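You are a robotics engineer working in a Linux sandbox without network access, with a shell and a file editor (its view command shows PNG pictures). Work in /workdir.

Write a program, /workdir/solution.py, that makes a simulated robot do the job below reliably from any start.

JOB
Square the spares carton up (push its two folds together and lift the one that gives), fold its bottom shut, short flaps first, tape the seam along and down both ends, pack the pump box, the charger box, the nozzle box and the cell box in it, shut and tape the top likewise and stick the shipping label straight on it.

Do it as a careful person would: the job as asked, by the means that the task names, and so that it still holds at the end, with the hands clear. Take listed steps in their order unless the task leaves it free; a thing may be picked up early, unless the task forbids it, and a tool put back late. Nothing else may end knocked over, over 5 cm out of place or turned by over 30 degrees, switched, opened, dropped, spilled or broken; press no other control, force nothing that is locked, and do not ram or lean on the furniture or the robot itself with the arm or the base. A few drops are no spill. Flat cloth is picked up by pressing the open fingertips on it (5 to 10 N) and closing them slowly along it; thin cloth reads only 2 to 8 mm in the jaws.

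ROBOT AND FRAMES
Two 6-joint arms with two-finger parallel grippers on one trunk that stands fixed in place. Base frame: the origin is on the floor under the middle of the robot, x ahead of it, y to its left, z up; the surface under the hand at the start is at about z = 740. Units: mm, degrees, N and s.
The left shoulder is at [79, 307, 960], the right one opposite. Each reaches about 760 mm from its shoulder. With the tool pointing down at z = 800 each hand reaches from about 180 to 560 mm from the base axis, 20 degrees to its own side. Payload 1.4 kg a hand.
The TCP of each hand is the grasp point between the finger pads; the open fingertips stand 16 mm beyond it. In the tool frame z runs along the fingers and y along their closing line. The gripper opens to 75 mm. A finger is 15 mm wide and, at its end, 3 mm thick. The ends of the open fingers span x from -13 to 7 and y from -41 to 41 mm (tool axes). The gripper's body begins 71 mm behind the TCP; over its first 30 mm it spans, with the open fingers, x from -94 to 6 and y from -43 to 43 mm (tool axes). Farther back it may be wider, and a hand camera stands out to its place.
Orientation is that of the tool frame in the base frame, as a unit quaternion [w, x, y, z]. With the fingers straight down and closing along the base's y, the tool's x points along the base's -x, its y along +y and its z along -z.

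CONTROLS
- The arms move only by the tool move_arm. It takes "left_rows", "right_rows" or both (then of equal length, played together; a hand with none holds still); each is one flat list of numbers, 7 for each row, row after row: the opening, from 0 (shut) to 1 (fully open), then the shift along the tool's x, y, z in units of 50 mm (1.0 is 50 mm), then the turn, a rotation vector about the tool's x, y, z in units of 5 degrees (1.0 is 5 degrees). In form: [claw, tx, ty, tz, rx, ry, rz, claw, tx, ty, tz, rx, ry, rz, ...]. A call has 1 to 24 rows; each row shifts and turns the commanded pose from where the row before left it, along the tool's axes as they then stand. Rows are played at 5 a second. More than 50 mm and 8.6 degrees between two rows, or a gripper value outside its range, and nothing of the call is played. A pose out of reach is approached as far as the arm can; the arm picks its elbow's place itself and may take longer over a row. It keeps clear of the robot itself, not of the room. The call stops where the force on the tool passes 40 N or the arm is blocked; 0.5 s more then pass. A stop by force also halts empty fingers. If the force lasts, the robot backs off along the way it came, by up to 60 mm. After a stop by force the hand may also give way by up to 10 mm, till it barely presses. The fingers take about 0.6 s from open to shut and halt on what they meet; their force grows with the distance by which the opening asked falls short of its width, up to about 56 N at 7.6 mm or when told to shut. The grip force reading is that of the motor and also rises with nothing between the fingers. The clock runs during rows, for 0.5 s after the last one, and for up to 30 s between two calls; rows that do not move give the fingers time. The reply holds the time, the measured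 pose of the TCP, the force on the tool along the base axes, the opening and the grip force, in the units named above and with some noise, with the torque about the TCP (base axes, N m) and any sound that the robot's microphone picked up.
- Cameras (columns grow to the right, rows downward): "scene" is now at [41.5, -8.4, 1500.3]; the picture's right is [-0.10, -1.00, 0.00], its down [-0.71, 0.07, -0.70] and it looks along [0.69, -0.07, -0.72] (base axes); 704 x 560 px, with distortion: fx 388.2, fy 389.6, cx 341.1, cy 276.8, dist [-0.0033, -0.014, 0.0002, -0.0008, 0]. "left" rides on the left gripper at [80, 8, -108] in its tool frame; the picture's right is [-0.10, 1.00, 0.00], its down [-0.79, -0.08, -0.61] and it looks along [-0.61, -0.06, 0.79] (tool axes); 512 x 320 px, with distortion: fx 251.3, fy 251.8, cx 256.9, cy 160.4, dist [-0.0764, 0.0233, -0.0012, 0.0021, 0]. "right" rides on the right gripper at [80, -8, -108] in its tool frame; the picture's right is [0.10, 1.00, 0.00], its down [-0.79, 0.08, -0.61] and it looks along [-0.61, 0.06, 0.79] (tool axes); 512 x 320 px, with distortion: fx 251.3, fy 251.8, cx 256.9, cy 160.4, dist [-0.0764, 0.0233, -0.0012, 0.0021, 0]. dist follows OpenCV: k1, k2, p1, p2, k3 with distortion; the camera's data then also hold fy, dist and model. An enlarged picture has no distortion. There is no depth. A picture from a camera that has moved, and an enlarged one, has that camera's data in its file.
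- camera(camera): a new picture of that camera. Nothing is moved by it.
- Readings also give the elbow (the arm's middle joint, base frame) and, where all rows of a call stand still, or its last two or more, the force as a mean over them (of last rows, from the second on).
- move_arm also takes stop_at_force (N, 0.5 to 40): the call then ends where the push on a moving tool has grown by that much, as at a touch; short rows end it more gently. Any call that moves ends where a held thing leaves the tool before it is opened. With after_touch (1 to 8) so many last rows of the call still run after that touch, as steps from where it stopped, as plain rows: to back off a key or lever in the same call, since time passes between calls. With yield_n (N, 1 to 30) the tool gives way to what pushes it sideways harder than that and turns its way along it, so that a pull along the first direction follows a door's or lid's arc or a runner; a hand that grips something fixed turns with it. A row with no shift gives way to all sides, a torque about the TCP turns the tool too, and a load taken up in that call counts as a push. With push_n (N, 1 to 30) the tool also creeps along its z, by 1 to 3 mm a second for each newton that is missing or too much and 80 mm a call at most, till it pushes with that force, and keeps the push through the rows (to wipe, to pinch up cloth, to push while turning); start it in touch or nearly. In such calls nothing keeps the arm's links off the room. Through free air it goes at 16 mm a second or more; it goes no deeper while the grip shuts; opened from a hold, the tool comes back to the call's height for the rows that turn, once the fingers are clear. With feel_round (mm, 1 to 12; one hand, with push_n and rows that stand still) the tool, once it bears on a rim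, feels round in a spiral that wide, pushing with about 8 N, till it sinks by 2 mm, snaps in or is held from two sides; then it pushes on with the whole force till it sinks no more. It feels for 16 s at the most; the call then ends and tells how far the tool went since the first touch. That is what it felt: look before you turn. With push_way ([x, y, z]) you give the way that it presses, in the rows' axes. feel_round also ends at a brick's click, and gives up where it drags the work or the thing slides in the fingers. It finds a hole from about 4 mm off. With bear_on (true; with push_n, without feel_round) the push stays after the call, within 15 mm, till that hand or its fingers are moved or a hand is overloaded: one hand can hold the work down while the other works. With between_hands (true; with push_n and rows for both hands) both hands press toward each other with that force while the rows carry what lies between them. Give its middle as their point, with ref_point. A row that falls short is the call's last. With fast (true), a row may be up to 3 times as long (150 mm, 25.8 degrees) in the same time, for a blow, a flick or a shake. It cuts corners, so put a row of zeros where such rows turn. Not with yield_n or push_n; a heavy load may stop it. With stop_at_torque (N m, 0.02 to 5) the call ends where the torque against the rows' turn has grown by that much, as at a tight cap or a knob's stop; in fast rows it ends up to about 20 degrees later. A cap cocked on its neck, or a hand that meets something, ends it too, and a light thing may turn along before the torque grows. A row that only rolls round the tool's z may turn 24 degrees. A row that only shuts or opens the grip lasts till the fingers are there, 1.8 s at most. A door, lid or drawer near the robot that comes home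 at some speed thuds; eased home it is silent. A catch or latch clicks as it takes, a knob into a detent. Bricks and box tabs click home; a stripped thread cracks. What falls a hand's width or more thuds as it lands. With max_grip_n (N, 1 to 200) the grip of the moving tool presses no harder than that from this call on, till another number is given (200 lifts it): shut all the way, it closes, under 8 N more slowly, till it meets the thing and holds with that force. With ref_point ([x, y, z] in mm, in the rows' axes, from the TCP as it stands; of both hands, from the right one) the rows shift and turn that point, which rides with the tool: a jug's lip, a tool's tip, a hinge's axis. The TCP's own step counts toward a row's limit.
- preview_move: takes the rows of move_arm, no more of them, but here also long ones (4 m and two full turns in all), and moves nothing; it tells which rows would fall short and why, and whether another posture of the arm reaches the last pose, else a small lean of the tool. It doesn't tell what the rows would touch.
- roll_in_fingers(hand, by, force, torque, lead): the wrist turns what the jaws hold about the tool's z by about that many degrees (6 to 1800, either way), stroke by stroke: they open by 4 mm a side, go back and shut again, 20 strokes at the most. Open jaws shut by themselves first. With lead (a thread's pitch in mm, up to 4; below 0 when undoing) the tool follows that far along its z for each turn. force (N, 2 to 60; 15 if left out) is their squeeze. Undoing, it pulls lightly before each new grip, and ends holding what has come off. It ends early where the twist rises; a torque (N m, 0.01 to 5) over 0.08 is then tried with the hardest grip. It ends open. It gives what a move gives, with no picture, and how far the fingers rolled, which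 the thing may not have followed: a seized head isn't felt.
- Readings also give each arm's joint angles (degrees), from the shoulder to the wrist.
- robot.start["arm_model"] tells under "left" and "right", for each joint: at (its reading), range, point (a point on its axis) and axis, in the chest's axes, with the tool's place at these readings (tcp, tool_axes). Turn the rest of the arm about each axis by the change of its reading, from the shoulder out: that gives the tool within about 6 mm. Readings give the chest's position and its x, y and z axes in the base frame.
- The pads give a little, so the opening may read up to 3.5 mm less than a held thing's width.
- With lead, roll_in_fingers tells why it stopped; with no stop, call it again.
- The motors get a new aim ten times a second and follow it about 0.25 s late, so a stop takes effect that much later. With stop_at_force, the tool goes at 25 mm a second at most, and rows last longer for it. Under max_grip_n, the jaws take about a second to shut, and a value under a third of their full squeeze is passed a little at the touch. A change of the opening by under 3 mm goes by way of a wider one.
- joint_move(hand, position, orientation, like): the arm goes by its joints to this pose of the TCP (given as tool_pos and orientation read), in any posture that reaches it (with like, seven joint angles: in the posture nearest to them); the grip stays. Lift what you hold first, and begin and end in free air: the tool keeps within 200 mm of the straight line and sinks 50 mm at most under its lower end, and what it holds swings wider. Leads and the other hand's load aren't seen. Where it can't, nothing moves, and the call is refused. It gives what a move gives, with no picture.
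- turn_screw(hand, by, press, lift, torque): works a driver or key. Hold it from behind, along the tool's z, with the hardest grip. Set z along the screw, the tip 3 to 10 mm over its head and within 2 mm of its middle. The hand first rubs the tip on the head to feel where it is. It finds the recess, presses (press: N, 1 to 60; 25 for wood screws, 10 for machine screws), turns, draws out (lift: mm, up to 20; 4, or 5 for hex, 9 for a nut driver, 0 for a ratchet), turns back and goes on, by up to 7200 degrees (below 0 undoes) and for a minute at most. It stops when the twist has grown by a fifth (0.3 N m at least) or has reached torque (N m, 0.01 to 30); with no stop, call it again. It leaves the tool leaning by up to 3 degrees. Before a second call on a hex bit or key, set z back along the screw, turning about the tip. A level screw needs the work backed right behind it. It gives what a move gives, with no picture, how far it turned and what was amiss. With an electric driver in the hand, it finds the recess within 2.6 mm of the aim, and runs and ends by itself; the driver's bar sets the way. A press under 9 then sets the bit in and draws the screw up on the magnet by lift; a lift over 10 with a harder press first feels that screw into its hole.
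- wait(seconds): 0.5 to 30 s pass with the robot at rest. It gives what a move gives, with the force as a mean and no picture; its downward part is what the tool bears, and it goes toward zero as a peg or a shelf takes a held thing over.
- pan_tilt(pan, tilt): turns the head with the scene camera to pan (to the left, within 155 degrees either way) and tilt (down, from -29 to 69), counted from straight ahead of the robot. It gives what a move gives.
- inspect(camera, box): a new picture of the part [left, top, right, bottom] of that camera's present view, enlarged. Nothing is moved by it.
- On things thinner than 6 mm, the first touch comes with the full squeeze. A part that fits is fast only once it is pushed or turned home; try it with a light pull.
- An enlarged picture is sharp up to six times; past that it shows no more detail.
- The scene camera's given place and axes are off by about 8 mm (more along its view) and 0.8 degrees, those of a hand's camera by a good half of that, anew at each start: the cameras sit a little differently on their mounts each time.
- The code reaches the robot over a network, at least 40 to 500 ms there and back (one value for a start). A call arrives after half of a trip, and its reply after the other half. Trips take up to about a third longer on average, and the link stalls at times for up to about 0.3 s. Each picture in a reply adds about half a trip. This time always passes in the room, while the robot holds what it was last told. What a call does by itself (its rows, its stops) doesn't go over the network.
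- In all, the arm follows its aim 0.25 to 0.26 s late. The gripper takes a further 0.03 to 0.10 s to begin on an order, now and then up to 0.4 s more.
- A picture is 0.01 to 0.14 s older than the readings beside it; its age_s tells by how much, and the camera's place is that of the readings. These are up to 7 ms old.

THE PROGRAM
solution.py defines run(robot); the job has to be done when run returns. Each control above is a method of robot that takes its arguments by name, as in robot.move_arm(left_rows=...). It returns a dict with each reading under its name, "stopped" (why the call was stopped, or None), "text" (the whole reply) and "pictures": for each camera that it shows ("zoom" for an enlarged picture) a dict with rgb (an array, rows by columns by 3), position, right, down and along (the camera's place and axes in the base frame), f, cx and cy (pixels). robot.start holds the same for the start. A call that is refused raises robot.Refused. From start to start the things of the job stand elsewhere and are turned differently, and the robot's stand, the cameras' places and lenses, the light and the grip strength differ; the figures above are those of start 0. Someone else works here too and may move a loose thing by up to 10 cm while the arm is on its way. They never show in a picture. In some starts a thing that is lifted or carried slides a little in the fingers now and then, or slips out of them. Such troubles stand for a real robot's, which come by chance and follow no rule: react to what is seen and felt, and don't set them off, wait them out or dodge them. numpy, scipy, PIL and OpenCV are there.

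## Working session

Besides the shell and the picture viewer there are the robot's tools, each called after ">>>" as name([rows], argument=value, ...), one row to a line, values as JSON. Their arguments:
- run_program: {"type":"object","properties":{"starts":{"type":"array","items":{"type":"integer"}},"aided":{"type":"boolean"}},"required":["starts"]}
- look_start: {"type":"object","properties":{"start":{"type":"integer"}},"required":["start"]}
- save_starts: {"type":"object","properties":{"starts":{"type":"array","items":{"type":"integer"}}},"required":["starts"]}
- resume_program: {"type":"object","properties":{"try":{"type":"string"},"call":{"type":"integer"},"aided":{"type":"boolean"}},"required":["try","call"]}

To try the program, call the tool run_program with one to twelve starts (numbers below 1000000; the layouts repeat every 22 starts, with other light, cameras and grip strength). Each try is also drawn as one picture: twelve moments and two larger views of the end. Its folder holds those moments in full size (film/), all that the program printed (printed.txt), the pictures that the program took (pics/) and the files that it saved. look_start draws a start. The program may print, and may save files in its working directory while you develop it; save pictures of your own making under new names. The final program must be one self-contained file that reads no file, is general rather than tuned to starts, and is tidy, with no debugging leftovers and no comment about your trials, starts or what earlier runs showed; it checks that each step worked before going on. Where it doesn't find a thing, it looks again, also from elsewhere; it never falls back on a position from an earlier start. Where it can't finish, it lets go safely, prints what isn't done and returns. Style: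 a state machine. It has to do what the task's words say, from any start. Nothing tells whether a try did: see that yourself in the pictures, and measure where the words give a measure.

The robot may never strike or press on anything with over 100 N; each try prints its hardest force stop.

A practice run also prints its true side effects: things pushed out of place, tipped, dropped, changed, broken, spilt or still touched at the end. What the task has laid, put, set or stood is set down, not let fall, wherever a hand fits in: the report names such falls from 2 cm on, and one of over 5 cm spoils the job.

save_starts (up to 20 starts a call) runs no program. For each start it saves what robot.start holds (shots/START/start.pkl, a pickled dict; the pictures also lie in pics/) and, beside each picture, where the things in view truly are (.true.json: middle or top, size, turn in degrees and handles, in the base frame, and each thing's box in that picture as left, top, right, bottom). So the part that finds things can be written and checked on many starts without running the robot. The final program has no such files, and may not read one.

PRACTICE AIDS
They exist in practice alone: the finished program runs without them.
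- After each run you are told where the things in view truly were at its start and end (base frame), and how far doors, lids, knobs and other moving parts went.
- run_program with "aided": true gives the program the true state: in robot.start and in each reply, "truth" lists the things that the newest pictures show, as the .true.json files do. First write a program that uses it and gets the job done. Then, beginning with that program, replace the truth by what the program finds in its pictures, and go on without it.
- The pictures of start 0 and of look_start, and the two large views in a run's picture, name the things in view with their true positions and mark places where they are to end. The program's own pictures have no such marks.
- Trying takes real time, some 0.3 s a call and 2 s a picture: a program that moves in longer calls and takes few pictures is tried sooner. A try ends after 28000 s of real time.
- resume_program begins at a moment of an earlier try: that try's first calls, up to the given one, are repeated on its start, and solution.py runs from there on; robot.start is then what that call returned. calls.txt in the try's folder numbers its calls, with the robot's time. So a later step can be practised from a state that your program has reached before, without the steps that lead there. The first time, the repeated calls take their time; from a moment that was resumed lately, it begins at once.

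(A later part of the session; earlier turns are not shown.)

```bash
cd /workdir && sed -n 1,520p src/6_job.py
```

```text
# ---------------------------------------------------------------------------------------------- the job

PARKED = vec(-75, -25, 140, 0, 90, 0)  # both arms stand aside like this, out of the head camera's way
TABLE = Block(vec(600, 0, TABLE_Z - 40), EYE, vec(430, 1200, 40))
ROOMY = 6.0  # a plan that costs more than this is not tried
TAPING_YAW = 33.0  # how the carton is turned for taping it
SELF_GUARD = 36.0  # how much farther the robot itself keeps a forearm from the other hand
MOST_VISITS = 25
CREASE_HEIGHTS = (8.5, 7.0, 9.5, 5.5)  # of the right fingertip over the table, when its corner meets the crease
RUN_UP = {"left": 0.0, "right": 32.0}  # from where each fingertip is set down to where it squeezes the flat carton
FOLD_SHARES = (0, 0.1, 0.21, 0.34, 0.5, 0.67, 0.84, 1)
STEPS = ("square the carton up", "fold the bottom shut", "tape the bottom", "pack the boxes", "fold the top shut",
         "tape the top", "stick the label on")
AFTER_TROUBLE = {"pop_open": "square", "raise_walls": "square", "overbend": "square", "tape": "put_gun_down"}
Held = namedtuple("Held", "name grip origin")

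# Where each box is set down: how far across the carton, and on what height. The first two are then pushed to
# the walls, where the hand itself is too wide to set them.
LANES = {"pump": (10, 0), "charger": (-22, 0), "nozzle": (5, -2), "cell": (5, 26)}
WRIST_LANE = -26.0  # the hand leans so that the wrist keeps to this lane, with its motor short of the far flap
LABEL_ASIDE = 43.0  # from the seam
PINCH = 17.0  # how much of the label lies between the fingers

# The roller's way over the carton: its place along the seam and above the top, the gun's forward tilt,
# and the roller's push along the seam and upward.
IN_SIGHT = [(-160, 80, 10, 0, 0)]
AT_THE_START = [(-160, -50, -25, 0, 0)]
UP_THE_END = [(-132, up, -25, 5.2, 0) for up in (-50, -50, -33, -16)]
ON_TO_THE_TOP = [(-140, -6, -25, 0, 0), (-140, 21, -22, 0, 0), (-108, 23, -8, 0, 0), (-108, 11, 0, 0, -5),
                 (-108, 11, 0, 0, -7.5), (-80, 11, 0, 0, -7.5), (-50, 11, 0, 0, -7.5)]
ALONG_THE_TOP = [(-15, 11, 0, 0, -7.5), (20, 11, 5, 0, -7.5), (55, 11, 15, 0, -7.5), (85, 11, 29, 0, -7.5),
                 (105, 11, 41, 0, -7)]
OVER_THE_END = [(110, 17, 45, 0, 0), (143, 15, 50, 0, 0), (144, -19, 53, 0, 0)]
DOWN_THE_END = [(128, up, 53, -5.2, 0) for up in (-19, -19, -34, -50)]
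CUTTING = [(129, -50, 45, -4, 0), (131, -50, 35, -3, 0), (134, -50, 25, -2, 0)]
OFF_THE_END = [(150, -44, 30, 0, 0), (170, 0, 30, 0, 0), (160, 60, 20, 0, 0)]


class Roller:
    """Takes the gun's roller over a carton, and learns on the way where that really is."""

    def __init__(self, body, carton, grip=TAPING_GRIP):
        self.body, self.arm, self.carton, self.grip = body, body.right, carton, grip
        self.shift = np.zeros(3)  # from where the carton is seen to where it is felt, in its own axes
        self.aim_off = np.zeros(3)  # what makes up for the arm's sag and friction

    def path(self, stations):
        """The arm's joints for some stations, without and with the push."""
        arm, carton, free, pressing = self.arm, self.carton, [], []
        for along, up, tilt, *push in stations:
            axes = taping_axes(carton.along, tilt)
            roller = carton.top + carton.axes @ (vec(0, along, up) + self.shift + self.aim_off)
            free.append(arm.joints(*self.grip.tool_pose(roller - axes @ ROLLER, axes)))
            pressing.append(free[-1] + arm.give(free[-1], roller, carton.axes @ vec(0, *push)))
        return np.array(free), np.array(pressing)

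    def go(self, stations):
        """Goes through stations; tells whether tape was heard being laid."""
        self.body.sounds, touches = "", 0
        for station in stations:
            free, pressing = self.path([station])
            self.body.move({self.arm: self.arm.bearing(free) + pressing - free}, pace=8.0, settle=1)
            centre, axes = self.grip.thing_pose(*self.arm.pose())
            miss = (centre + axes @ ROLLER - self.carton.top) @ self.carton.axes - vec(0, *station[:2]) - self.shift
            pushing = np.sign(vec(0, *station[3:]))
            touches += pushing.any()
            if miss @ pushing < 18:  # else it has run over an edge
                self.shift += (0.8 if touches < 3 else 0.25) * miss * np.abs(pushing)
            self.aim_off -= 0.5 * miss.clip(-12, 12) * (pushing == 0)
            self.trace(station)
            if np.abs(miss * (pushing == 0)).max() > 28:
                raise Trouble("the gun is held up")
        return "rip" in self.body.sounds

    def trace(self, station):
        pass


class InTheWay(Trouble):
    """The gun or a box lies where the hands, given as balls, have to go."""

    def __init__(self, name, balls):
        super().__init__(f"the {name} is in the way")
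        self.name, self.balls = name, balls


class Job:
    """The state machine: each state does one step and names the next."""

    def __init__(self, robot):
        self.body = Body(robot)
        self.left, self.right = self.body.arms
        self.eyes = Eyes(self.body)
        self.carton = self.gun_home = self.label = self.leaflet = self.table = self.spot = None
        self.lying = {}  # the gun and the boxes, as long as they lie on the table
        self.lost = set()  # those of them that have to be looked for anew
        self.packed = {}
        self.label_slant = 0.0  # how the fingers are turned on the label
        self.held = {}  # for each hand that holds something
        self.rest = dict.fromkeys(self.body.arms, PARKED)
        self.to_do = list(STEPS)
        self.visits = Counter()
        self.mishaps = (Trouble, robot.Refused, ValueError, IndexError)  # the last two: a search has come up empty

    def run(self):
        state = self.start
        while state:
            state = self.step(state)

    def step(self, state):
        """Runs one state. After trouble the hands come clear and the state looks and tries again."""
        name = state.__name__
        self.visits[name] += 1
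        if self.visits[name] > MOST_VISITS:
            return self.give_up()
        try:
            if self.lying and state != self.survey:
                self.look_round()
                self.lay_leftovers()
            try:
                return state()
            except InTheWay as trouble:
                print(f"{name}: {trouble}")
                self.make_way(trouble.name, trouble.balls)
                return state
        except self.mishaps as trouble:
            print(f"{name}: {trouble}")
            self.come_clear()
            return getattr(self, AFTER_TROUBLE.get(name, name))

    def done(self, step):
        self.to_do = list(STEPS[STEPS.index(step) + 1:])

    def give_up(self):
        """Lays down what the hands hold and tells what is left undone."""
        for arm, held in list(self.held.items()):
            try:
                self.lay(arm, held.origin, check=False)
            except self.mishaps as trouble:
                print(f"the {held.name} is still in the {arm.name} hand: {trouble}")
        self.come_clear()
        print("Not done: " + "; ".join(self.to_do))

    def come_clear(self):
        """Takes the push off, draws the hands back and parks them; what has slipped from them counts as lost."""
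        for arm, held in list(self.held.items()):
            if arm.width < held.grip.width - 6:
                self.forget(arm)
                self.lying[held.name] = held.origin
                self.lost.add(held.name)
        busy = [arm for arm in self.body.arms if np.abs(arm.told - self.rest[arm]).max() > 8]
        for arm in busy:
            self.body.reset(arm)
        for arm in busy:
            try:
                back = UP - arm.pose()[1][:, 2]
                self.body.move({arm: arm.bearing(arm.nudged(arm.read, back * 30))}, pace=10.0)
                self.park(arm)
            except self.mishaps as trouble:
                print(f"the {arm.name} arm did not come clear: {trouble}")

    def lay_leftovers(self):
        """Lays down what a hand was carrying when trouble came."""
        if self.left in self.held:
            name, _, origin = self.held[self.left]
            self.ferry(name, lambda places: np.linalg.norm(places.centre - origin.centre, axis=-1) / 200)
        if self.right in self.held and self.held[self.right].name != "gun":
            self.lay(self.right, self.held[self.right].origin)
            self.park()
        if self.right in self.held and self.held[self.right].grip in CARRYING_GRIPS:
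            self.move_gun(self.gun_rest())

    # ---- the room, and getting about in it

    def room(self, but=None):
        """Everything that stands about, apart from the carton and from the thing named."""
        beside = Block(vec(500, self.table[1, 1] + 325, TABLE_Z), EYE, vec(330, 300, 50))  # whatever lies next to the table
        blocks = [TABLE, beside] + leaflet_blocks(*self.leaflet) + [feeder_block(self.label)]
        return blocks + [block for name, thing in self.lying.items() if name != but for block in blocks_of(thing)]

    def need_room(self, plans, limit=ROOMY, but=None):
        """Makes sure that plans are roomy enough to be tried; less will do where new looks have brought no better."""
        gaps = {name: min(arm.clearance(plan.free, blocks_of(thing), opening=0).min() for arm, plan in plans.items())
                for name, thing in self.lying.items() if name != but}
        tightest = min(gaps, key=gaps.get, default=None)
        if tightest and gaps[tightest] < (4 if total_cost(plans) < limit else 12) and self.may_move(tightest):
            raise InTheWay(tightest, thinned(np.vstack([arm.balls(plan.free, 0)[0] for arm, plan in plans.items()])))
        if total_cost(plans) > limit * (1 if self.visits["lacking room"] < 3 else 2):
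            self.visits["lacking room"] += 1
            raise Trouble("no room for the hands")

    def need_floor(self, carton):
        """Makes sure that nothing lies where the carton is to come."""
        for name, thing in self.lying.items():
            balls = placed(GUN_BALLS, thing.centre, thing.axes) if name == "gun" else box_balls(thing)
            if gaps_to_blocks(balls, carton.blocks()).min() < 10 and self.may_move(name):
                raise InTheWay(name, vec(*carton.middle()[:2], TABLE_Z, 165)[None])

    def may_move(self, name):
        return self.visits["moving the " + name] < 3 and not self.held

    def travel(self, arm, goal, but=None, pace=40.0):
        """Takes one arm to goal through free air."""
        other = self.body.other(arm)
        blocks = self.room(but) + self.carton.blocks()
        if arm.unsure:
            self.body.reset(arm)
        way = arm.route(goal, blocks, other.balls()[0])
        if way is None:
            raise Trouble(f"no way for the {arm.name} arm")
        self.body.move({arm: arm.bearing(way)}, pace=pace if arm.load is NO_LOAD else 25.0)

    def approach(self, arm, goal):
        """Takes one arm close to the things, and makes sure that none has been moved meanwhile."""
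        self.travel(arm, goal)
        for name in self.eyes.missing(self.lying | {"carton": self.carton}):
            raise Trouble(f"the {name} is no longer where it was")

    def look_round(self):
        for name in self.lost.union(self.eyes.missing(self.lying | {"carton": self.carton})):
            self.look_at(name)
            self.lost.discard(name)

    def look_at(self, name, loose=()):
        """Finds the carton, the gun or a box where it is now; loose names the flaps to be measured."""
        if name == "carton":
            standing = isinstance(self.carton, Carton)
            self.carton = self.eyes.carton(self.carton, loose) if standing else self.eyes.tube(self.carton)
            return self.carton
        if name == "gun":
            self.lying[name] = self.eyes.gun(self.lying.get(name))
        else:
            others = [self.carton] + [self.lying[key] for key in self.lying if key == "gun"]
            self.lying[name] = self.eyes.box(name, self.lying.get(name), others)
        return self.lying[name]

    def park(self, *arms):
        """An empty hand goes aside; one that holds something goes back to where it lifted that."""
        for arm in arms or self.body.arms:
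            if np.abs(arm.told - self.rest[arm]).max() > 8:
                self.travel(arm, self.rest[arm])

    def backed_off(self, arm, q, away, blocks, opening=None):
        """The roomiest posture a little way back from a touch."""
        back = -arm.pose(q)[1][:, 2]
        shifts = [unit(way) * far for way in (away, away + back, away + UP, away + back + UP, 3 * away + back)
                  for far in (18, 30, 45)]
        choices = np.array([move(q, shift) for move in (arm.shifted, arm.nudged) for shift in shifts])
        gained, bent = (arm.tip(choices) - arm.tip(q)) @ away, np.abs(choices - q).max(1)
        return choices[np.argmin(arm.cost(choices, choices, blocks, opening=opening) + 3 * np.exp(-gained / 6) + bent / 300)]

    def pair(self, left, right, left_choices=None, right_choices=None, swivel=(24, 24)):
        """Plans both hands' touches so that they keep clear of each other; whichever first is better."""
        jobs = {self.left: (left, left_choices, swivel[0]), self.right: (right, right_choices, swivel[1])}
        best = None
        for first, second in (self.body.arms, self.body.arms[::-1]):
            touches, choices, turn_limit = jobs[first]
            plans = {first: first.plan(touches, choices, swivel=turn_limit)}
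            others = [thinned(first.balls(q, touch.opening)[0]) for q, touch in zip(plans[first].free, touches)]
            touches, choices, turn_limit = jobs[second]
            plans[second] = second.plan(touches, choices, others, turn_limit)
            if best is None or total_cost(plans) < total_cost(best):
                best = plans
            if total_cost(best) < 1:
                break
        return best

    def note(self, what, plans):
        pass

    def engage(self, plans, away=(), but=None):
        """Brings the hands to just short of their first touch, then on to it."""
        self.note("", plans)
        self.need_room(plans, but=but)
        for arm, plan in plans.items():
            touch = plan.touches[0]
            arm.opening = arm.width = touch.opening
            way = away[arm] if arm in away else -touch.into
            self.approach(arm, self.backed_off(arm, plan.free[0], way, touch.blocks, touch.opening))
        self.body.move({arm: plan.free[0] for arm, plan in plans.items()}, pace=8.0)

    def play(self, plans, steps=None, pace=8.0):
        """Makes the planned touches, or those of them that steps numbers, one after the other."""
        for k in steps or range(len(next(iter(plans.values())).free)):
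            aims = {}
            for arm, plan in plans.items():
                arm.opening, give = plan.touches[k].opening, plan.pressing[k] - plan.free[k]
                aims[arm] = plan.free[k] + give / max(1, abs(give[3]) / arm.wrist_room(give))
            self.body.move(aims, pace=pace)
            self.trace("play", k)

    def let_go(self, away):
        """Takes the push off and backs each hand off, in the direction given for it."""
        self.body.move({arm: arm.read for arm in away}, pace=10.0, settle=1)
        blocks = self.room() + self.carton.blocks()
        self.body.move({arm: self.backed_off(arm, arm.told, way, blocks) for arm, way in away.items()}, pace=10.0)

    def feel_table(self, postures):
        """Sets the fingertips on the table; tells the postures in which they rest there."""
        down = {arm: arm.shifted(q, UP * (TABLE_Z + 2 - arm.tip(q)[2])) for arm, q in postures.items()}
        self.body.move({arm: arm.shifted(q, UP * 12) for arm, q in down.items()}, pace=10.0, settle=0)
        self.body.move({arm: q + arm.give(q, arm.pose(q)[0], -UP * 2.5) for arm, q in down.items()}, pace=3.0)
        self.trace("table", *(arm.tip()[2] for arm in down))
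        return {arm: arm.read for arm in down}

    # ---- the states

    def start(self):
        """Parks the hands, shut, where they hide nothing."""
        self.body.move({arm: arm.told for arm in self.body.arms}, settle=0)
        for arm in self.body.arms:
            self.body.reset(arm)
            arm.opening = 0.0
        self.body.move(dict.fromkeys(self.body.arms, PARKED), pace=40.0)
        return self.survey

    def survey(self):
        """Finds everything on the table; anew after each stage of the calibration."""
        self.leaflet, self.table = self.eyes.table()
        self.label = self.eyes.label(self.label)
        for name in ("carton", "gun", *BOX_SIZES):
            self.look_at(name)
        if not self.eyes.sightings:
            return self.calibrate_in_air
        if not any(sighting[-1] for sighting in self.eyes.sightings):
            return self.calibrate_on_table
        return self.square

    def calibrate_in_air(self):
        """Shows each hand's fingertips to the camera in many postures."""
        chance = np.random.default_rng(self.visits["calibrate_in_air"])
        for arm in self.body.arms:
            low, high = vec(300, -220 + 200 * arm.side, 890), vec(600, 240 + 120 * arm.side, 1000)
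            self.show(arm, self.postures_in_sight(arm, chance.uniform(low, high, (3000, 3)), 50), 14, False)
        if self.eyes.calibrate() < 18:
            raise Trouble("the camera and the arms do not agree")
        return self.survey

    def calibrate_on_table(self):
        """Shows the fingertips as they rest on the table, which ties the camera and the arms to its height."""
        chance, (near, far) = np.random.default_rng(self.visits["calibrate_on_table"]), self.table
        spots = np.column_stack([chance.uniform(near + 20, far - 20, (90000, 2)), np.full((90000, 2), (TABLE_Z, 0))])
        spots = spots[gaps_to_blocks(spots, self.room()[1:] + self.carton.blocks()) > 25, :3]
        for arm in self.body.arms:
            self.show(arm, self.postures_in_sight(arm, spots, 16, 55), 4, True)
        self.eyes.calibrate()
        return self.survey

    def postures_in_sight(self, arm, tips, berth, steepest=0):
        """Roomy postures with the fingertips at some of these points, where the camera sees them from the side."""
        axes = arm.any_axes(arm.base + AHEAD)
        axes = axes[-axes[:, 2, 2] >= cos_sin(steepest)[1]]
        swing = np.degrees(np.arctan2(*(tips - arm.base).T[1::-1]))
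        axes = yawed(swing) @ axes[np.random.default_rng(0).integers(len(axes), size=len(tips))]
        q, sight = arm.joints(tips - axes @ FINGERTIP, axes), unit(self.eyes.wide.place - tips)
        able = (arm.play_left(q) > 12) & (q[:, 3] > -35) & (np.abs((sight * axes[..., 2]).sum(1)) < 0.72)
        q, tips, sight = q[able][:2500], tips[able][:2500], sight[able][:2500]
        balls, need = arm.balls(q, 0.0)
        apart = np.linalg.norm(np.cross(balls[..., :3] - tips[:, None], sight[:, None]), axis=-1) - balls[..., 3]
        q = q[(apart[:, need > 0.6].min(1) > 24) & (arm.clearance(q, [TABLE]) > 14)]
        return q[arm.berth(q, self.room()[1:] + self.carton.blocks(), self.body.other(arm).balls()[0]) > berth]

    def show(self, arm, postures, count, on_table):
        """Gathers count sightings of the fingertips, in postures as unlike each other as may be."""
        picks = [0][:len(postures)]
        while len(picks) < min(2 * count, len(postures)):
            picks.append(cdist(postures * JOINT_TRAVEL, postures[picks] * JOINT_TRAVEL).min(1).argmax())
        first, spare, seen = list(postures[picks[:count]]), list(postures[picks[count:]]), 0
        while seen < count and first + spare:
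            q = first.pop(cdist([arm.read], first).argmin()) if first else spare.pop(0)
            if on_table:
                self.approach(arm, arm.shifted(q, UP * 40))
                seen += self.sink(arm, q) and self.eyes.sight(arm, True)
                self.body.move({arm: arm.shifted(q, UP * 40)})
            else:
                self.travel(arm, q)
                seen += self.eyes.sight(arm)
        self.park(arm)

    def sink(self, arm, q):
        """Lowers the fingertips from above q until they sink no further; tells whether that happened."""
        height = math.inf
        for depth in range(0, 31, 7):
            self.body.move({arm: arm.shifted(q, -UP * depth)}, pace=6.0)
            if height - arm.tip()[2] < 2:
                return True
            height = arm.tip()[2]
        return False

    def work_spot(self, but=None):
        """Where the carton is to stand: short of the leaflet, between the boxes (but one) and the gun."""
        nearest = np.clip(self.table[0, 0] + 110, self.leaflet[0] - 255, self.leaflet[0] - 225)
        x = np.clip(420, nearest, self.leaflet[0] - 195)
        corners = np.vstack([box_corners(self.lying[name]) for name in BOX_SIZES if name != but])
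        for y in range(-150, -330, -10):
            poses = [Tube(x, y, 0, 90, shut=True)] + [Carton(x, y, yaw, True) for yaw in (0, TAPING_YAW / 2, TAPING_YAW)]
            blocks = [block for pose in poses for block in pose.blocks()]
            if gaps_to_blocks(np.insert(corners, 3, 0, 1), blocks).min() > 22 and y + 100 < corners[:, 1].min():
                break
        return vec(x, y)

    def at_the_folds(self, tube, aside, angle, squeeze, room=()):
        """The touches that push the folds together while the right one is lifted to angle."""
        fold = tube.foot + tube.along * (HALF_LENGTH - 1) + tube.ahead * aside - UP
        lifted = tube.bent(angle).on_wall(-1, 168)[0] + tube.ahead * aside + UP * CREASE_HEIGHTS[0]
        line = unit(fold - lifted)
        hold = -tube.along * squeeze * (line @ tube.along) - UP * np.clip(squeeze * 0.5, 1.5, 8)
        return {self.left: Touch(fold, -tube.along, hold, room, how=ANYHOW),
                self.right: Touch(lifted, tube.along, line * squeeze, room, how=ANYHOW)}

    def plan_squeeze(self, tube, aside, but=None):
        """The fingertips lead with their lower corners: a push that misses the creases only locks the walls."""
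        room = self.room(but)[1:] + [TABLE._replace(centre=TABLE.centre - UP * 2)]
        first, last = (self.at_the_folds(tube, aside, *numbers, room) for numbers in ((0, 17), (60, 3)))
        plans = {}
        for arm, slants, rolls in ((self.left, (22, 28, 33), (15, 25)), (self.right, (28, 35), (5, 15, 25))):
            way, choices = first[arm].into, []
            for slant, roll, forward, sign in itertools.product(slants, rolls, range(0, 46, 5), (1, -1)):
                fingers = turn(tube.along, -forward) @ (way * math.tan(math.radians(slant)) - UP)
                choices.append(tool_axes(fingers, way * sign) @ yawed(-arm.side * roll))
            run_up = first[arm]._replace(point=first[arm].point - way * RUN_UP[arm.name])
            plans[arm] = arm.plan([run_up, first[arm], last[arm]], np.array(choices), swivel=0)
        return plans

    def pop_open(self):
        """The left fingertip stands on the table; the right one pushes the carton against it and lifts its fold."""
        tube, body, left, right, options = self.carton.bent(0, -10), self.body, self.left, self.right, []
        for but, aside in itertools.product([None] + list(filter(self.may_move, self.lying)), (0, -34, 34, -68, 68)):
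            if not options or min(option[0] for option in options) > 2.5 + 2 * bool(but):
                plans = self.plan_squeeze(tube, aside, but)
                options.append((total_cost(plans) + 2 * bool(but), aside, plans))
        _, aside, plans = min(options, key=lambda option: option[0])
        self.note("pop %d" % aside, plans)
        self.need_room(plans, 2 * ROOMY)
        for arm, plan in plans.items():
            arm.opening = 0.0
            self.approach(arm, arm.shifted(plan.free[0], UP * 40))
        resting = self.feel_table({arm: plan.free[0] for arm, plan in plans.items()})
        height = right.tip()[2] + CREASE_HEIGHTS[self.visits["squeezing"] % len(CREASE_HEIGHTS)]
        higher = height - TABLE_Z - CREASE_HEIGHTS[0]
        self.visits["squeezing"] += 1
        self.lost.update(BOX_SIZES)

        def posture(angle, squeeze, back=0.0):
            touches = self.at_the_folds(tube, aside, angle, squeeze)
            lift = touches[right]._replace(point=touches[right].point + UP * higher - tube.along * back)
            return {left: resting[left] + left.give(resting[left], left.tip(resting[left]), touches[left].force),
                    right: right.touching(lift, right.pose(plans[right].free[0])[1])[1]}

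        def go_through(angles, squeezes, pace):
            steps = [posture(*numbers) for numbers in zip(angles, squeezes)]
            body.move({arm: [step[arm] for step in steps] for arm in plans}, pace=pace, jolts=0)
            self.trace("pop", angles[-1], max(squeezes), body.span(), right.tip()[2] - height)
            return body.span()

        for _ in range(3):
            body.move(posture(0, 0, RUN_UP["right"]), pace=6.0, settle=1)
            go_through((0, 0), (0, 3), 5.0)
            miss = height - right.tip()[2]
            if abs(miss) < 1.3:
                break
            higher += 0.7 * np.clip(miss, -4, 4)
        flat = go_through((0, 0), (6, 9), 6.0)
        if flat < 2 * (HALF_LENGTH + HALF_WIDTH) - 30:
            raise Trouble("a finger has slipped off its fold")
        for hardest in (14, 20):
            angles = range(0, 31, 6)
            if go_through(angles, np.interp(angles, (12, 30), (hardest, 11)), 12.0) < flat - 6:
                break
            go_through((15, 0), (9, 9), 12.0)
        else:
            go_through((0,), (0,), 10.0)
            raise Trouble("the creases do not give")
        for angle, squeeze in ((36, 11.0), (42, 10.0), (48, 9.0), (54, 8.0), (60, 3.0)):
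            if right.push(right.tip()) @ unit(self.left.tip() - right.tip()) < 0.6 * squeeze:
                break
            go_through((angle,), (squeeze,), 10.0)
        go_through((min(60, angle + 9),), (3,), 12.0)
        body.wait(4)
        go_through((20,), (0,), 10.0)
        self.carton = tube.bent(20)
        body.move({left: left.shifted(resting[left], UP * 12), right: right.told}, pace=10.0, settle=0)
        body.move({arm: arm.shifted(arm.told, UP * 25 + tube.along * arm.side * 35) for arm in plans}, pace=10.0)
        self.park()
        return self.square

    def stop_at_foot(self, tubes, aside):
        """The touches of the left fingertip as a stop at the foot of the walls, while they pass through tubes."""
        touches = []
        for tube in tubes:
            steep = np.interp(tube.angle, (40, 60), (0, 1))
            foot = tube.foot + tube.along * (HALF_LENGTH + 1) + tube.ahead * aside + UP * 2 + tube.slope() * 9 * steep
            touches.append(Touch(foot, -tube.along, -tube.along * 2 - UP * 2.5 * (1 - steep), self.room() + tube.blocks()))
        return touches

    def raise_walls(self):
        """The edge of the right fingers pushes the top fold toward the left finger, till the walls lean over that.

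        Where the boxes leave the left hand too little room, it shoves the carton away from them meanwhile.
        """
        tube, room = self.carton, self.room()
        angles = np.linspace(tube.angle - 4, 112, 9)
        pushes = [turn(tube.ahead, max(-23, 8 - 0.42 * angle)) @ tube.along for angle in angles]

        def plan(shove, aside):
            tubes = [tube.bent(angle, np.interp(angle, (45, 100), (0, shove))) for angle in angles]
            options = []
            for forward in (0, 15, 30, 45):
                downs = [turn(push, -forward) @ np.cross(push, tube.ahead) for push in pushes]
                edge = []
                for bent, push, down in zip(tubes, pushes, downs):
                    fold = bent.on_wall(-1, 2 * HALF_WIDTH + CARD / 2)[0] + tube.ahead * aside
                    tip = fold + down * np.clip(fold[2] - TABLE_Z - 12, 8, 28) - push * 6
                    edge.append(Touch(tip, np.zeros(3), push * (2.5 if bent.angle < 60 else 1.8), room, how=ANYHOW))
                choices = [tool_axes(down, np.cross(down, push))[None] for push, down in zip(pushes, downs)]
                options.append((self.right.plan(edge, choices).cost + forward / 200, edge, choices))
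            _, edge, choices = min(options, key=lambda option: option[0])
            return self.pair(self.stop_at_foot(tubes, aside), edge, None, choices), tubes

        plans, tubes = roomiest(plan, itertools.product((30, 70, 110), (0, -34, 34)))
```

```bash
cd /workdir && sed -n 520,960p src/6_job.py
```

```text
        plans, tubes = roomiest(plan, itertools.product((30, 70, 110), (0, -34, 34)))
        self.engage(plans, {self.right: UP * 0.5 - tube.along})
        self.play(plans)
        self.body.wait(6)
        back = [self.right.shifted(q, tubes[-1].foot - bent.foot) for q, bent in zip(plans[self.right].free, tubes)
                if bent.angle > 70][::-1]
        self.body.move({self.left: [plans[self.left].free[-1]] * len(back), self.right: back}, pace=8.0)
        self.carton = tubes[-1].bent(60)
        self.let_go({self.left: tube.along, self.right: UP * 0.5 - tube.along})
        self.park()
        return self.square

    def square(self):
        """Chooses the next step by how far the carton stands open."""
        tube = self.look_at("carton")
        if tube.angle > 85 or tube.shut:
            return self.stand
        return self.pop_open if tube.angle < 5 else self.raise_walls if tube.angle < 45 else self.overbend

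    def overbend(self):
        """The right fingers straddle the top fold and bend the walls so far past square that they spring back to it.

        Once the walls lean over, pressing down bends them on, and the left finger is no longer needed as a stop.
        """
        tube, room = self.carton, self.room()
        angles = [tube.angle, *np.linspace(tube.angle, 103, 5), 114, 125, 135, 135, 122, 108, 94]
        downs = [0, *np.linspace(0.5, 4, 5), 4, 4, 4, 7, 2, 1, 0]
        pushes = [0, 1.5, 2, 2, 2, 1.5, 1, 1, 1, 2, 0, 0, 0]

        def plan(shove, aside):
            shoves = np.interp(range(len(angles)), (1, 5), (0, shove))
            tubes, fork, choices = [tube.bent(*numbers) for numbers in zip(angles, shoves)], [], []
            for bent, down, push in zip(tubes, downs, pushes):
                on_wall = bent.on_wall(-1, 2 * HALF_WIDTH - 29)[0] + tube.ahead * aside
                on_top = bent.foot + bent.slope() * 2 * HALF_WIDTH - tube.along * (HALF_LENGTH - 29) + UP * CARD / 2
                across = on_top + tube.ahead * aside - on_wall
                into = unit(np.cross(across, tube.ahead))
                fork.append(Touch(on_wall + across / 2, into, tube.along * push - UP * down, room + bent.blocks(),
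                                  np.linalg.norm(across) + (0 if fork else 16), how=ANYHOW))
                choices.append(np.array([tool_axes(turn(across, forward) @ into, across * sign)
                                         for forward in range(-60, 61, 10) for sign in (1, -1)]))
            stop = self.stop_at_foot(tubes[:6] + tubes[5:6] * 7, aside)
            return self.pair(stop, fork, None, choices, (24, 11)), tubes

        to_the_spot = np.clip(tube.foot[1] - self.work_spot()[1], -60, 0)
        plans, tubes = roomiest(plan, itertools.product(to_the_spot + vec(0, 30, 60, 90), (0, -30, 30)))
        self.engage(plans)
        self.play(plans, range(6))
        self.carton = tubes[5]
        del plans[self.left]
        self.let_go({self.left: tube.along})
        self.park(self.left)
        self.play(plans, range(6, 10))
        self.body.wait(6)
        self.play(plans, range(10, 13))
        self.carton = tubes[-1]
        self.let_go({self.right: UP - tube.along})
        self.park()
        return self.square

    def plan_carry(self, start, end, rolls, ends):
        """Holds the carton by its end walls and moves it from start to end, rolling it about its length.

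        start and end are (middle, yaw); ends tells how far it reaches below and above its middle at roll 0.
        The left hand's open fingertips turn it; the right hand's shut ones are the pivot.
        """
        count = 2 + int(max(abs(rolls[1] - rolls[0]) / 15, abs(end[1] - start[1]) / 12))
        poses = [(start[0], start[1], rolls[0])]
        for share in np.linspace(0, 1, count):
            roll = rolls[0] + (rolls[1] - rolls[0]) * share
            c, s = cos_sin(roll)
            middle = start[0] + (end[0] - start[0]) * share
            middle[2] = TABLE_Z + max(ends[0] * c, -ends[1] * c) + (HALF_WIDTH + CARD / 2) * abs(s) + 20
            poses.append((middle, start[1] + (end[1] - start[1]) * share, roll))
        poses.append((end[0] - UP * 3, end[1], rolls[1]))
        spins = [across + off for across in (90, 270) for off in range(-45, 46, 15)]
        spin, tilt = np.array(list(itertools.product(spins, range(-40, 41, 8)))).T
        room, touches, choices = self.room(), {self.left: [], self.right: []}, []
        for middle, yaw, roll in poses:
            axes = yawed(yaw) @ turn(LEFT, roll)
            hull = Block(middle + axes[:, 2] * (ends[1] - ends[0]) / 2, axes,
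                         vec(HALF_WIDTH, HALF_LENGTH, sum(ends) / 2) + CARD / 2)
            for arm, opening in ((self.left, 72.0), (self.right, 0.0)):
                into = -axes[:, 1] * arm.side
                touches[arm].append(Touch(middle - into * hull.half[1], into, into * 6.5 + UP * 0.6, room + [hull],
                                          opening, how=GRIPPING))
            choices.append(axes @ turn(LEFT, spin) @ turn(UP, tilt) @ tool_axes(-LEFT, UP))
        return self.pair(touches[self.left], touches[self.right], choices, swivel=(8, 24))

    def carry(self, plans, result):
        self.need_floor(result)
        self.engage(plans)
        for k in range(len(plans[self.left].free)):
            self.play(plans, [k], pace=10.0)
            if not 215 < self.body.span() < 285:
                raise Trouble("the carton is not between the hands")
        self.carton = result
        self.body.move({arm: plan.free[-1] for arm, plan in plans.items()}, pace=8.0)
        self.let_go({arm: result.along * arm.side for arm in plans})
        self.park()

    def carry_yaw(self):
        """How the carton is turned at its spot, so that the right fingers meet its end wall squarely enough to lift it."""
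        return np.interp(self.spot[1], (-300, -220), (-8, 2))

    def stand(self):
        """Rolls the lying carton's near end up."""
        tube = self.look_at("carton")
        if not tube.shut:
            self.done("square the carton up")
            self.spot = self.work_spot()
        result = Carton(*self.spot, self.carry_yaw(), not tube.shut)
        plans = self.plan_carry((tube.middle(), tube.yaw), (result.centre, result.yaw), (-90, 0),
                                (HALF_HEIGHT + FLAP * result.stilts, HALF_HEIGHT + FLAP))
        if plans[self.right].cost > 2.3 and tube.foot[1] < self.spot[1] + 15 and self.visits["shove_left"] < 4:
            return self.shove_left
        self.carry(plans, result)
        return self.pack if tube.shut else self.fold_short

    def shove_left(self):
        """Pushes the lying carton to the left, low down and short of its middle, which also turns it a little."""
        tube, arm, room = self.carton, self.right, self.room()
        tubes = [tube.bent(tube.angle, -far) for far in (0, 20, 40)]
        touches = [Touch(moved.on_wall(-1, 22)[0] - tube.ahead * 25, tube.along, tube.along * 0.6, room + moved.blocks())
                   for moved in tubes]
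        plans = {arm: arm.plan(touches)}
        self.engage(plans)
        self.play(plans)
        self.carton = tubes[-1]
        self.let_go({arm: -tube.along})
        self.park()
        return self.stand

    def lay_down(self):
        """Rolls the taped bottom away from the robot, which is half of turning the carton over."""
        carton = self.look_at("carton")
        if abs(carton.yaw - self.carry_yaw()) > 8:
            self.swivel_carton(self.carry_yaw())
            return self.lay_down
        result = Tube(*self.spot, self.carry_yaw(), 90, shut=True)
        self.carry(self.plan_carry((carton.centre, carton.yaw), (result.middle(), result.yaw), (0, 90),
                                    (HALF_HEIGHT + FLAP, HALF_HEIGHT)), result)
        return self.square

    def fetch_back(self, leeway=45):
        """Lifts the standing carton back to its spot if it has strayed from that; tells whether it has."""
        carton = self.carton
        if np.linalg.norm(carton.centre[:2] - self.spot) < leeway or self.visits["fetching the carton back"] >= 6:
            return False
        self.visits["fetching the carton back"] += 1
        if abs(carton.yaw - self.carry_yaw()) > 12:
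            self.swivel_carton(self.carry_yaw())
        else:
            result = carton.moved(*self.spot, self.carry_yaw())
            self.carry(self.plan_carry((carton.centre, carton.yaw), (result.centre, result.yaw), (0, 0),
                                       (carton.centre[2] - TABLE_Z, HALF_HEIGHT + FLAP)), result)
        return True

    def fold_pair(self, sides, up, moment, angle):
        """Folds two facing flaps inward together, so that their pushes cancel; tells whether neither was caught.

        A flap that is ahead of the other is the weaker one, so it is pushed nearer its hinge.
        """
        carton, room = self.carton, self.room()
        sides = dict(zip(self.body.arms, sides))
        least = min(carton.flaps[side] for side in sides.values())
        ups = {side: max(38, up - 0.6 * (carton.flaps[side] - least)) for side in sides.values()}

        def plan(aside):
            touches = {arm: [] for arm in sides}
            for share in FOLD_SHARES:
                bent = carton.folded(**{side: carton.flaps[side] + (angle - carton.flaps[side]) * share for side in ups})
                for arm, side in sides.items():
                    point, into = bent.on_flap(side, ups[side], aside)
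                    force = into * moment / ups[side] * 1000 * min(1, 0.15 + share * 4)
                    touches[arm].append(Touch(point, into, force, room + bent.blocks()))
            return self.pair(touches[self.left], touches[self.right]), aside

        plans, _ = roomiest(plan, zip((0, 30, -30)))
        self.engage(plans)
        self.carton = carton.folded(**{side: max(carton.flaps[side], 0.6 * angle) for side in ups})
        done, caught = self.press_along(plans)
        if FOLD_SHARES[done] == 1:
            self.body.wait(5)
        self.body.move({arm: plan.free[done // 2:done + 1][::-1] for arm, plan in plans.items()}, pace=10.0)
        self.carton = carton.folded(**{side: max(carton.flaps[side], 0.6 * angle * FOLD_SHARES[done]) for side in ups})
        self.let_go({arm: -plan.touches[done // 2].into for arm, plan in plans.items()})
        self.park()
        return not caught

    def press_along(self, plans):
        """Plays touches, pushing harder where a fingertip lags and bringing it back where it slides.

        Tells the last touch that was tried, and whether a fingertip was held up there.
        """
        extra, aim_off = dict.fromkeys(plans, 0.0), dict.fromkeys(plans, np.zeros(3))
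        for k in range(1, len(plans[self.left].free)):
            for _ in range(4):
                aims, lags, slides = {}, [], []
                for arm, plan in plans.items():
                    touch = plan.touches[k]
                    give = arm.give(plan.free[k], touch.point, touch.force + touch.into * extra[arm])
                    aims[arm] = arm.nudged(plan.free[k], aim_off[arm]) + give / max(1, abs(give[3]) / arm.wrist_room(give, 12))
                try:
                    self.body.move(aims, pace=8.0)
                except Trouble:
                    return k, True
                for arm, plan in plans.items():
                    miss, into = arm.tip(plan.free[k]) - arm.tip(), plan.touches[k].into
                    slide = miss - into * (miss @ into)
                    extra[arm] = np.clip(extra[arm] + miss @ into / 5, -3, 6)
                    aim_off[arm] = (aim_off[arm] + 0.7 * slide).clip(-22, 22)
                    lags.append(miss @ into)
                    slides.append(np.linalg.norm(slide))
                self.trace("fold", k, *lags, *slides)
                if max(lags) < 6 and max(slides) < 6:
                    break
            if max(lags) > 15 or max(slides) > 18:
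                break
        return k, max(lags) > 15

    def fold_short(self):
        carton = self.look_at("carton", SHORT_FLAPS)
        if self.fetch_back():
            return self.fold_short
        if min(carton.flaps[side] for side in SHORT_FLAPS) < 45:
            self.fold_pair(SHORT_FLAPS, 60, 0.22, 110)
            return self.fold_short
        return self.crease_short

    def crease_short(self):
        """Pinches a short flap against its wall, far past shut, so that it springs back to shut."""
        carton = self.look_at("carton", SHORT_FLAPS)
        springy = [(arm, side) for arm, side in zip(self.body.arms, SHORT_FLAPS) if carton.flaps[side] < 82]
        if not springy:
            return self.fold_long
        arm, side = springy[0]
        middle, out, half = carton.hinge(side)
        choices = []
        for lean, forward, sign in itertools.product((15, 20, 25, 30), range(-60, 61, 10), (1, -1)):
            c, s = cos_sin(lean)
            closing = -out * c + UP * s
            choices.append(tool_axes(turn(closing, forward) @ (-out * s - UP * c), closing * sign))
        first = min(carton.flaps[side], 85)
        stages = [(first, 58, 75), ((first + 107) / 2, 58, 70), (107, 55, 62), (125, 51, 50), (137, 47, 40),
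                  (152, 42, 24)]
        best = None
        for aside, sign in itertools.product((0, 25, 45), (1, -1)):
            touches = []
            for angle, up, opening in stages:
                bent = carton.folded(**{side: angle})
                blocks = self.room() + [block for block, name in zip(bent.blocks(), list(SIDES) * 2) if name != side]
                touches.append(Touch(bent.on_flap(side, up, aside)[0], -UP, -UP * 3, blocks, opening, sign, ANYHOW))
            plan = arm.plan(touches, np.array(choices[sign < 0::2]), swivel=0)
            if best is None or plan.cost + aside / 200 < best[0]:
                best = plan.cost + aside / 200, plan
        plan = best[1]
        self.engage({arm: plan})
        self.play({arm: plan}, pace=6.0)
        self.body.wait(6)
        for k in (3, 1):
            arm.opening = plan.touches[k].opening
            self.body.move({arm: plan.free[k]}, pace=8.0)
        self.carton = carton.folded(**{side: 90})
        self.body.move({arm: arm.shifted(arm.told, -arm.pose(plan.free[0])[1][:, 2] * 50)})
        self.park(arm)
        return self.crease_short

    def fold_long(self):
        """Turns the carton to where both hands have room for taping, and folds the long flaps."""
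        carton = self.look_at("carton", LONG_FLAPS)
        if self.fetch_back():
            return self.fold_long
        cost = self.plan_taping(carton)[0]
        if cost > 2:
            yaws = np.arange(22, 44, 2.0)
            costs = [min(self.plan_taping(carton.moved(*self.swivel_goal(), yaw))[0], 20) for yaw in yaws]
            best = 1 + np.convolve(costs, (1, 2, 1), "valid").argmin()
            if costs[best] > 4 and self.fetch_back(15):
                return self.fold_long
            if abs(yaws[best] - carton.yaw) > (3 if cost < 5 else 0.5) + self.visits["fold_long"] / 6:
                self.swivel_carton(yaws[best])
                return self.fold_long
        if min(carton.flaps[side] for side in LONG_FLAPS) < 38:
            caught = not self.fold_pair(LONG_FLAPS, 64, 0.52, 84)
            self.visits["catching a long flap"] += caught
            if not caught or self.visits["catching a long flap"] % 2:
                return self.fold_long
            print("a long flap catches on a short one")
            self.look_at("carton", LONG_FLAPS)
            self.swivel_carton(self.carry_yaw())
            self.carton = self.carton.folded(**dict.fromkeys(SHORT_FLAPS, 66))
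            return self.crease_short
        self.done("fold the bottom shut" if carton.stilts else "fold the top shut")
        return self.fetch_gun

    def swivel_goal(self):
        """As near its spot as the carton gets by being pushed lengthwise."""
        centre, along = self.carton.centre[:2], self.carton.along[:2]
        return centre + along * np.clip((self.spot - centre) @ along, -50, 50)

    def swivel_carton(self, yaw):
        """Turns the carton on the table by pushing its end walls near opposite corners."""
        carton, room, touches = self.carton, self.room(), {self.left: [], self.right: []}
        shift, yaw = self.swivel_goal() - carton.centre[:2], yaw + np.clip((yaw - carton.yaw) / 8, -3, 3)
        for share in np.linspace(0, 1, 4):
            moved = carton.moved(*(carton.centre[:2] + shift * share), carton.yaw + (yaw - carton.yaw) * share)
            for arm in touches:
                into = -moved.along * arm.side
                point = moved.centre - into * (HALF_LENGTH + CARD / 2) + UP * 22
                point -= moved.across * arm.side * math.copysign(52, yaw - carton.yaw)
                touches[arm].append(Touch(point, into, into * 0.3, room + moved.blocks()))
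        plans = self.pair(touches[self.left], touches[self.right])
        self.need_floor(moved)
        self.engage(plans)
        self.play(plans)
        self.carton = moved
        self.let_go({arm: moved.along * arm.side for arm in plans})
        self.park()

    # ---- taking things up and putting them down

    def grip_cost(self, arm, name, thing, grip):
        """How tight it is to take or lay a thing there (or at each of many places) with that grip."""
        q = arm.joints(*grip.tool_pose(thing.centre, thing.axes))
        both = np.array([q, arm.shifted(q, UP * 50)])
        return arm.cost(both, both, self.room(name) + self.carton.blocks(), opening=grip.width + 26).max(0)

    def take(self, arm, name, grip):
        thing = self.lying[name]
        q = arm.joints(*grip.tool_pose(thing.centre, thing.axes))
        arm.opening = arm.width = grip.width + 26
        self.approach(arm, arm.shifted(q, UP * 50))
        self.body.trim(arm, q)
        self.close_on(arm, Held(name, grip, thing))
        del self.lying[name]
        if name == "gun":
            self.gun_home = self.gun_home or thing
        self.rest[arm] = arm.shifted(q, UP * 25)
        self.body.move({arm: arm.bearing(self.rest[arm])}, pace=8.0)

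    def close_on(self, arm, held):
        opening = arm.opening
        self.body.grip(arm, 0.0, 200 if held.name == "gun" else 35)
        self.trace("grip", held.name, arm.width)
        if not -4.5 < arm.width - held.grip.width < 3:
            self.body.grip(arm, opening)
            self.lost.update({held.name} & set(self.lying))
            raise Trouble(f"the {held.name} is not between the fingers")
        self.held[arm], arm.load = held, held.grip.load

    def forget(self, arm):
        self.rest[arm], arm.load = PARKED, NO_LOAD
        return self.held.pop(arm)

    def release(self, arm, play):
        self.body.grip(arm, self.forget(arm).grip.width + play)

    def lay(self, arm, place, check=True):
        """Sets what a hand holds down on the table."""
        name, grip, _ = self.held[arm]
        q = arm.joints(*grip.tool_pose(place.centre, place.axes))
        (self.approach if check else self.travel)(arm, arm.shifted(q, UP * 25))
        self.trace("load", name)
        self.body.move({arm: [arm.bearing(q), arm.shifted(q, -UP * 3)]}, pace=5.0)
        self.release(arm, 26)
        self.lying[name] = place
        self.body.move({arm: arm.shifted(q, UP * 50)})

    # ---- packing

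    def pack(self):
        """Puts the next box into the carton; the left hand brings it nearer first if need be."""
        name = next((name for name in BOX_SIZES if name not in self.packed), None)
        if name is None:
            self.done("pack the boxes")
            return self.fold_short
        self.look_at("carton")
        if self.fetch_back():
            return self.pack
        box, grips = self.look_at(name), self.packing_grips(name)
        grip = min(grips, key=lambda grip: self.grip_cost(self.right, name, box, grip))
        if self.grip_cost(self.right, name, box, grip) > 2:
            self.bring_nearer(name, grips)
            return self.pack
        self.take(self.right, name, grip)
        way = self.way_in(grip, self.lane(name))
        self.approach(self.right, way[0])
        self.set_in(name, way, self.go_in(way))
        return {"pump": self.centre_pump, "charger": self.make_room}.get(name, self.pack)

    def bring_nearer(self, name, grips):
        """Lays a box where the right hand can take it, or else takes away the one that lies there."""
        if self.ferry(name, lambda places: np.min([self.grip_cost(self.right, name, places, grip) for grip in grips], 0)):
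            return
        others = [other for other in self.lying if other not in (name, "gun") and self.may_move(other)]
        if not others:
            raise Trouble(f"no way to bring the {name} box nearer")
        nearest = min(others, key=lambda other: np.linalg.norm(self.lying[other].centre - self.right.base))
        raise InTheWay(nearest, vec(*self.right.base[:2], TABLE_Z, 520)[None])

    def packing_grips(self, name):
        return [box_grip(BOX_SIZES[name] / 2, 0, side, 14 if name in ("nozzle", "cell") else 20) for side in (1, -1)]

    def lane(self, name):
        across, height = LANES[name]
        x, y, _ = self.carton.centre + self.carton.across * across
        return box_block(name, x, y, self.carton.yaw + 90, TABLE_Z + 2 * CARD + height)

    def leaning(self, place):
        """A box's place in the carton, tipped on its near edge as the leaning hand holds it there."""
        across = (place.centre - self.carton.centre) @ self.carton.across
        lean = math.degrees(math.atan2(across - WRIST_LANE, HAND[0]))
        return Block(place.centre + UP * place.half[1] * abs(cos_sin(lean)[1]),
                     turn(self.carton.along, -lean) @ place.axes, place.half)

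    def way_in(self, grip, place):
        """The roomiest way down between the flaps to a box's place, which may be reached either way round."""
        arm, carton, place, options = self.right, self.carton, self.leaning(place), []
        blocks = self.room() + carton.blocks()
        outward = np.cross(place.centre - arm.base, UP)
        highest = carton.top[2] + FLAP + 45 - place.centre[2]
        heights = np.append(np.linspace(highest, 48, 6), (28, 10, 0))
        inward = -carton.across * ((place.centre - carton.centre) @ carton.across)
        centres = place.centre + heights[:, None] * UP + np.interp(heights, (48, 80), (0, 0.5))[:, None] * inward
        for end_for_end, lean in itertools.product((0, 180), (0, 12, 24)):
            axes = turn(outward, np.interp(heights, (highest / 2, highest), (0, lean))) @ place.axes
            way = arm.joints(*grip.tool_pose(centres, axes @ yawed(end_for_end)))
            cost = arm.cost(way[:-1], way[:-1], blocks, opening=grip.width).max()
            options.append((cost + lean / 100 + abs(way[-1, 5]) / 100, way))
        cost, way = min(options, key=lambda option: option[0])
        self.note("in", {arm: Plan(way, way, (), cost)})
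        if cost > ROOMY:
            raise Trouble("no way into the carton")
        return way

    def go_in(self, way):
        """Goes down to where the hand is still clear of the packed boxes; tells how it has to be aimed off there."""
        self.body.move({self.right: self.right.bearing(way[:-4])}, pace=12.0, settle=0)
        return self.body.trim(self.right, way[-4])
```

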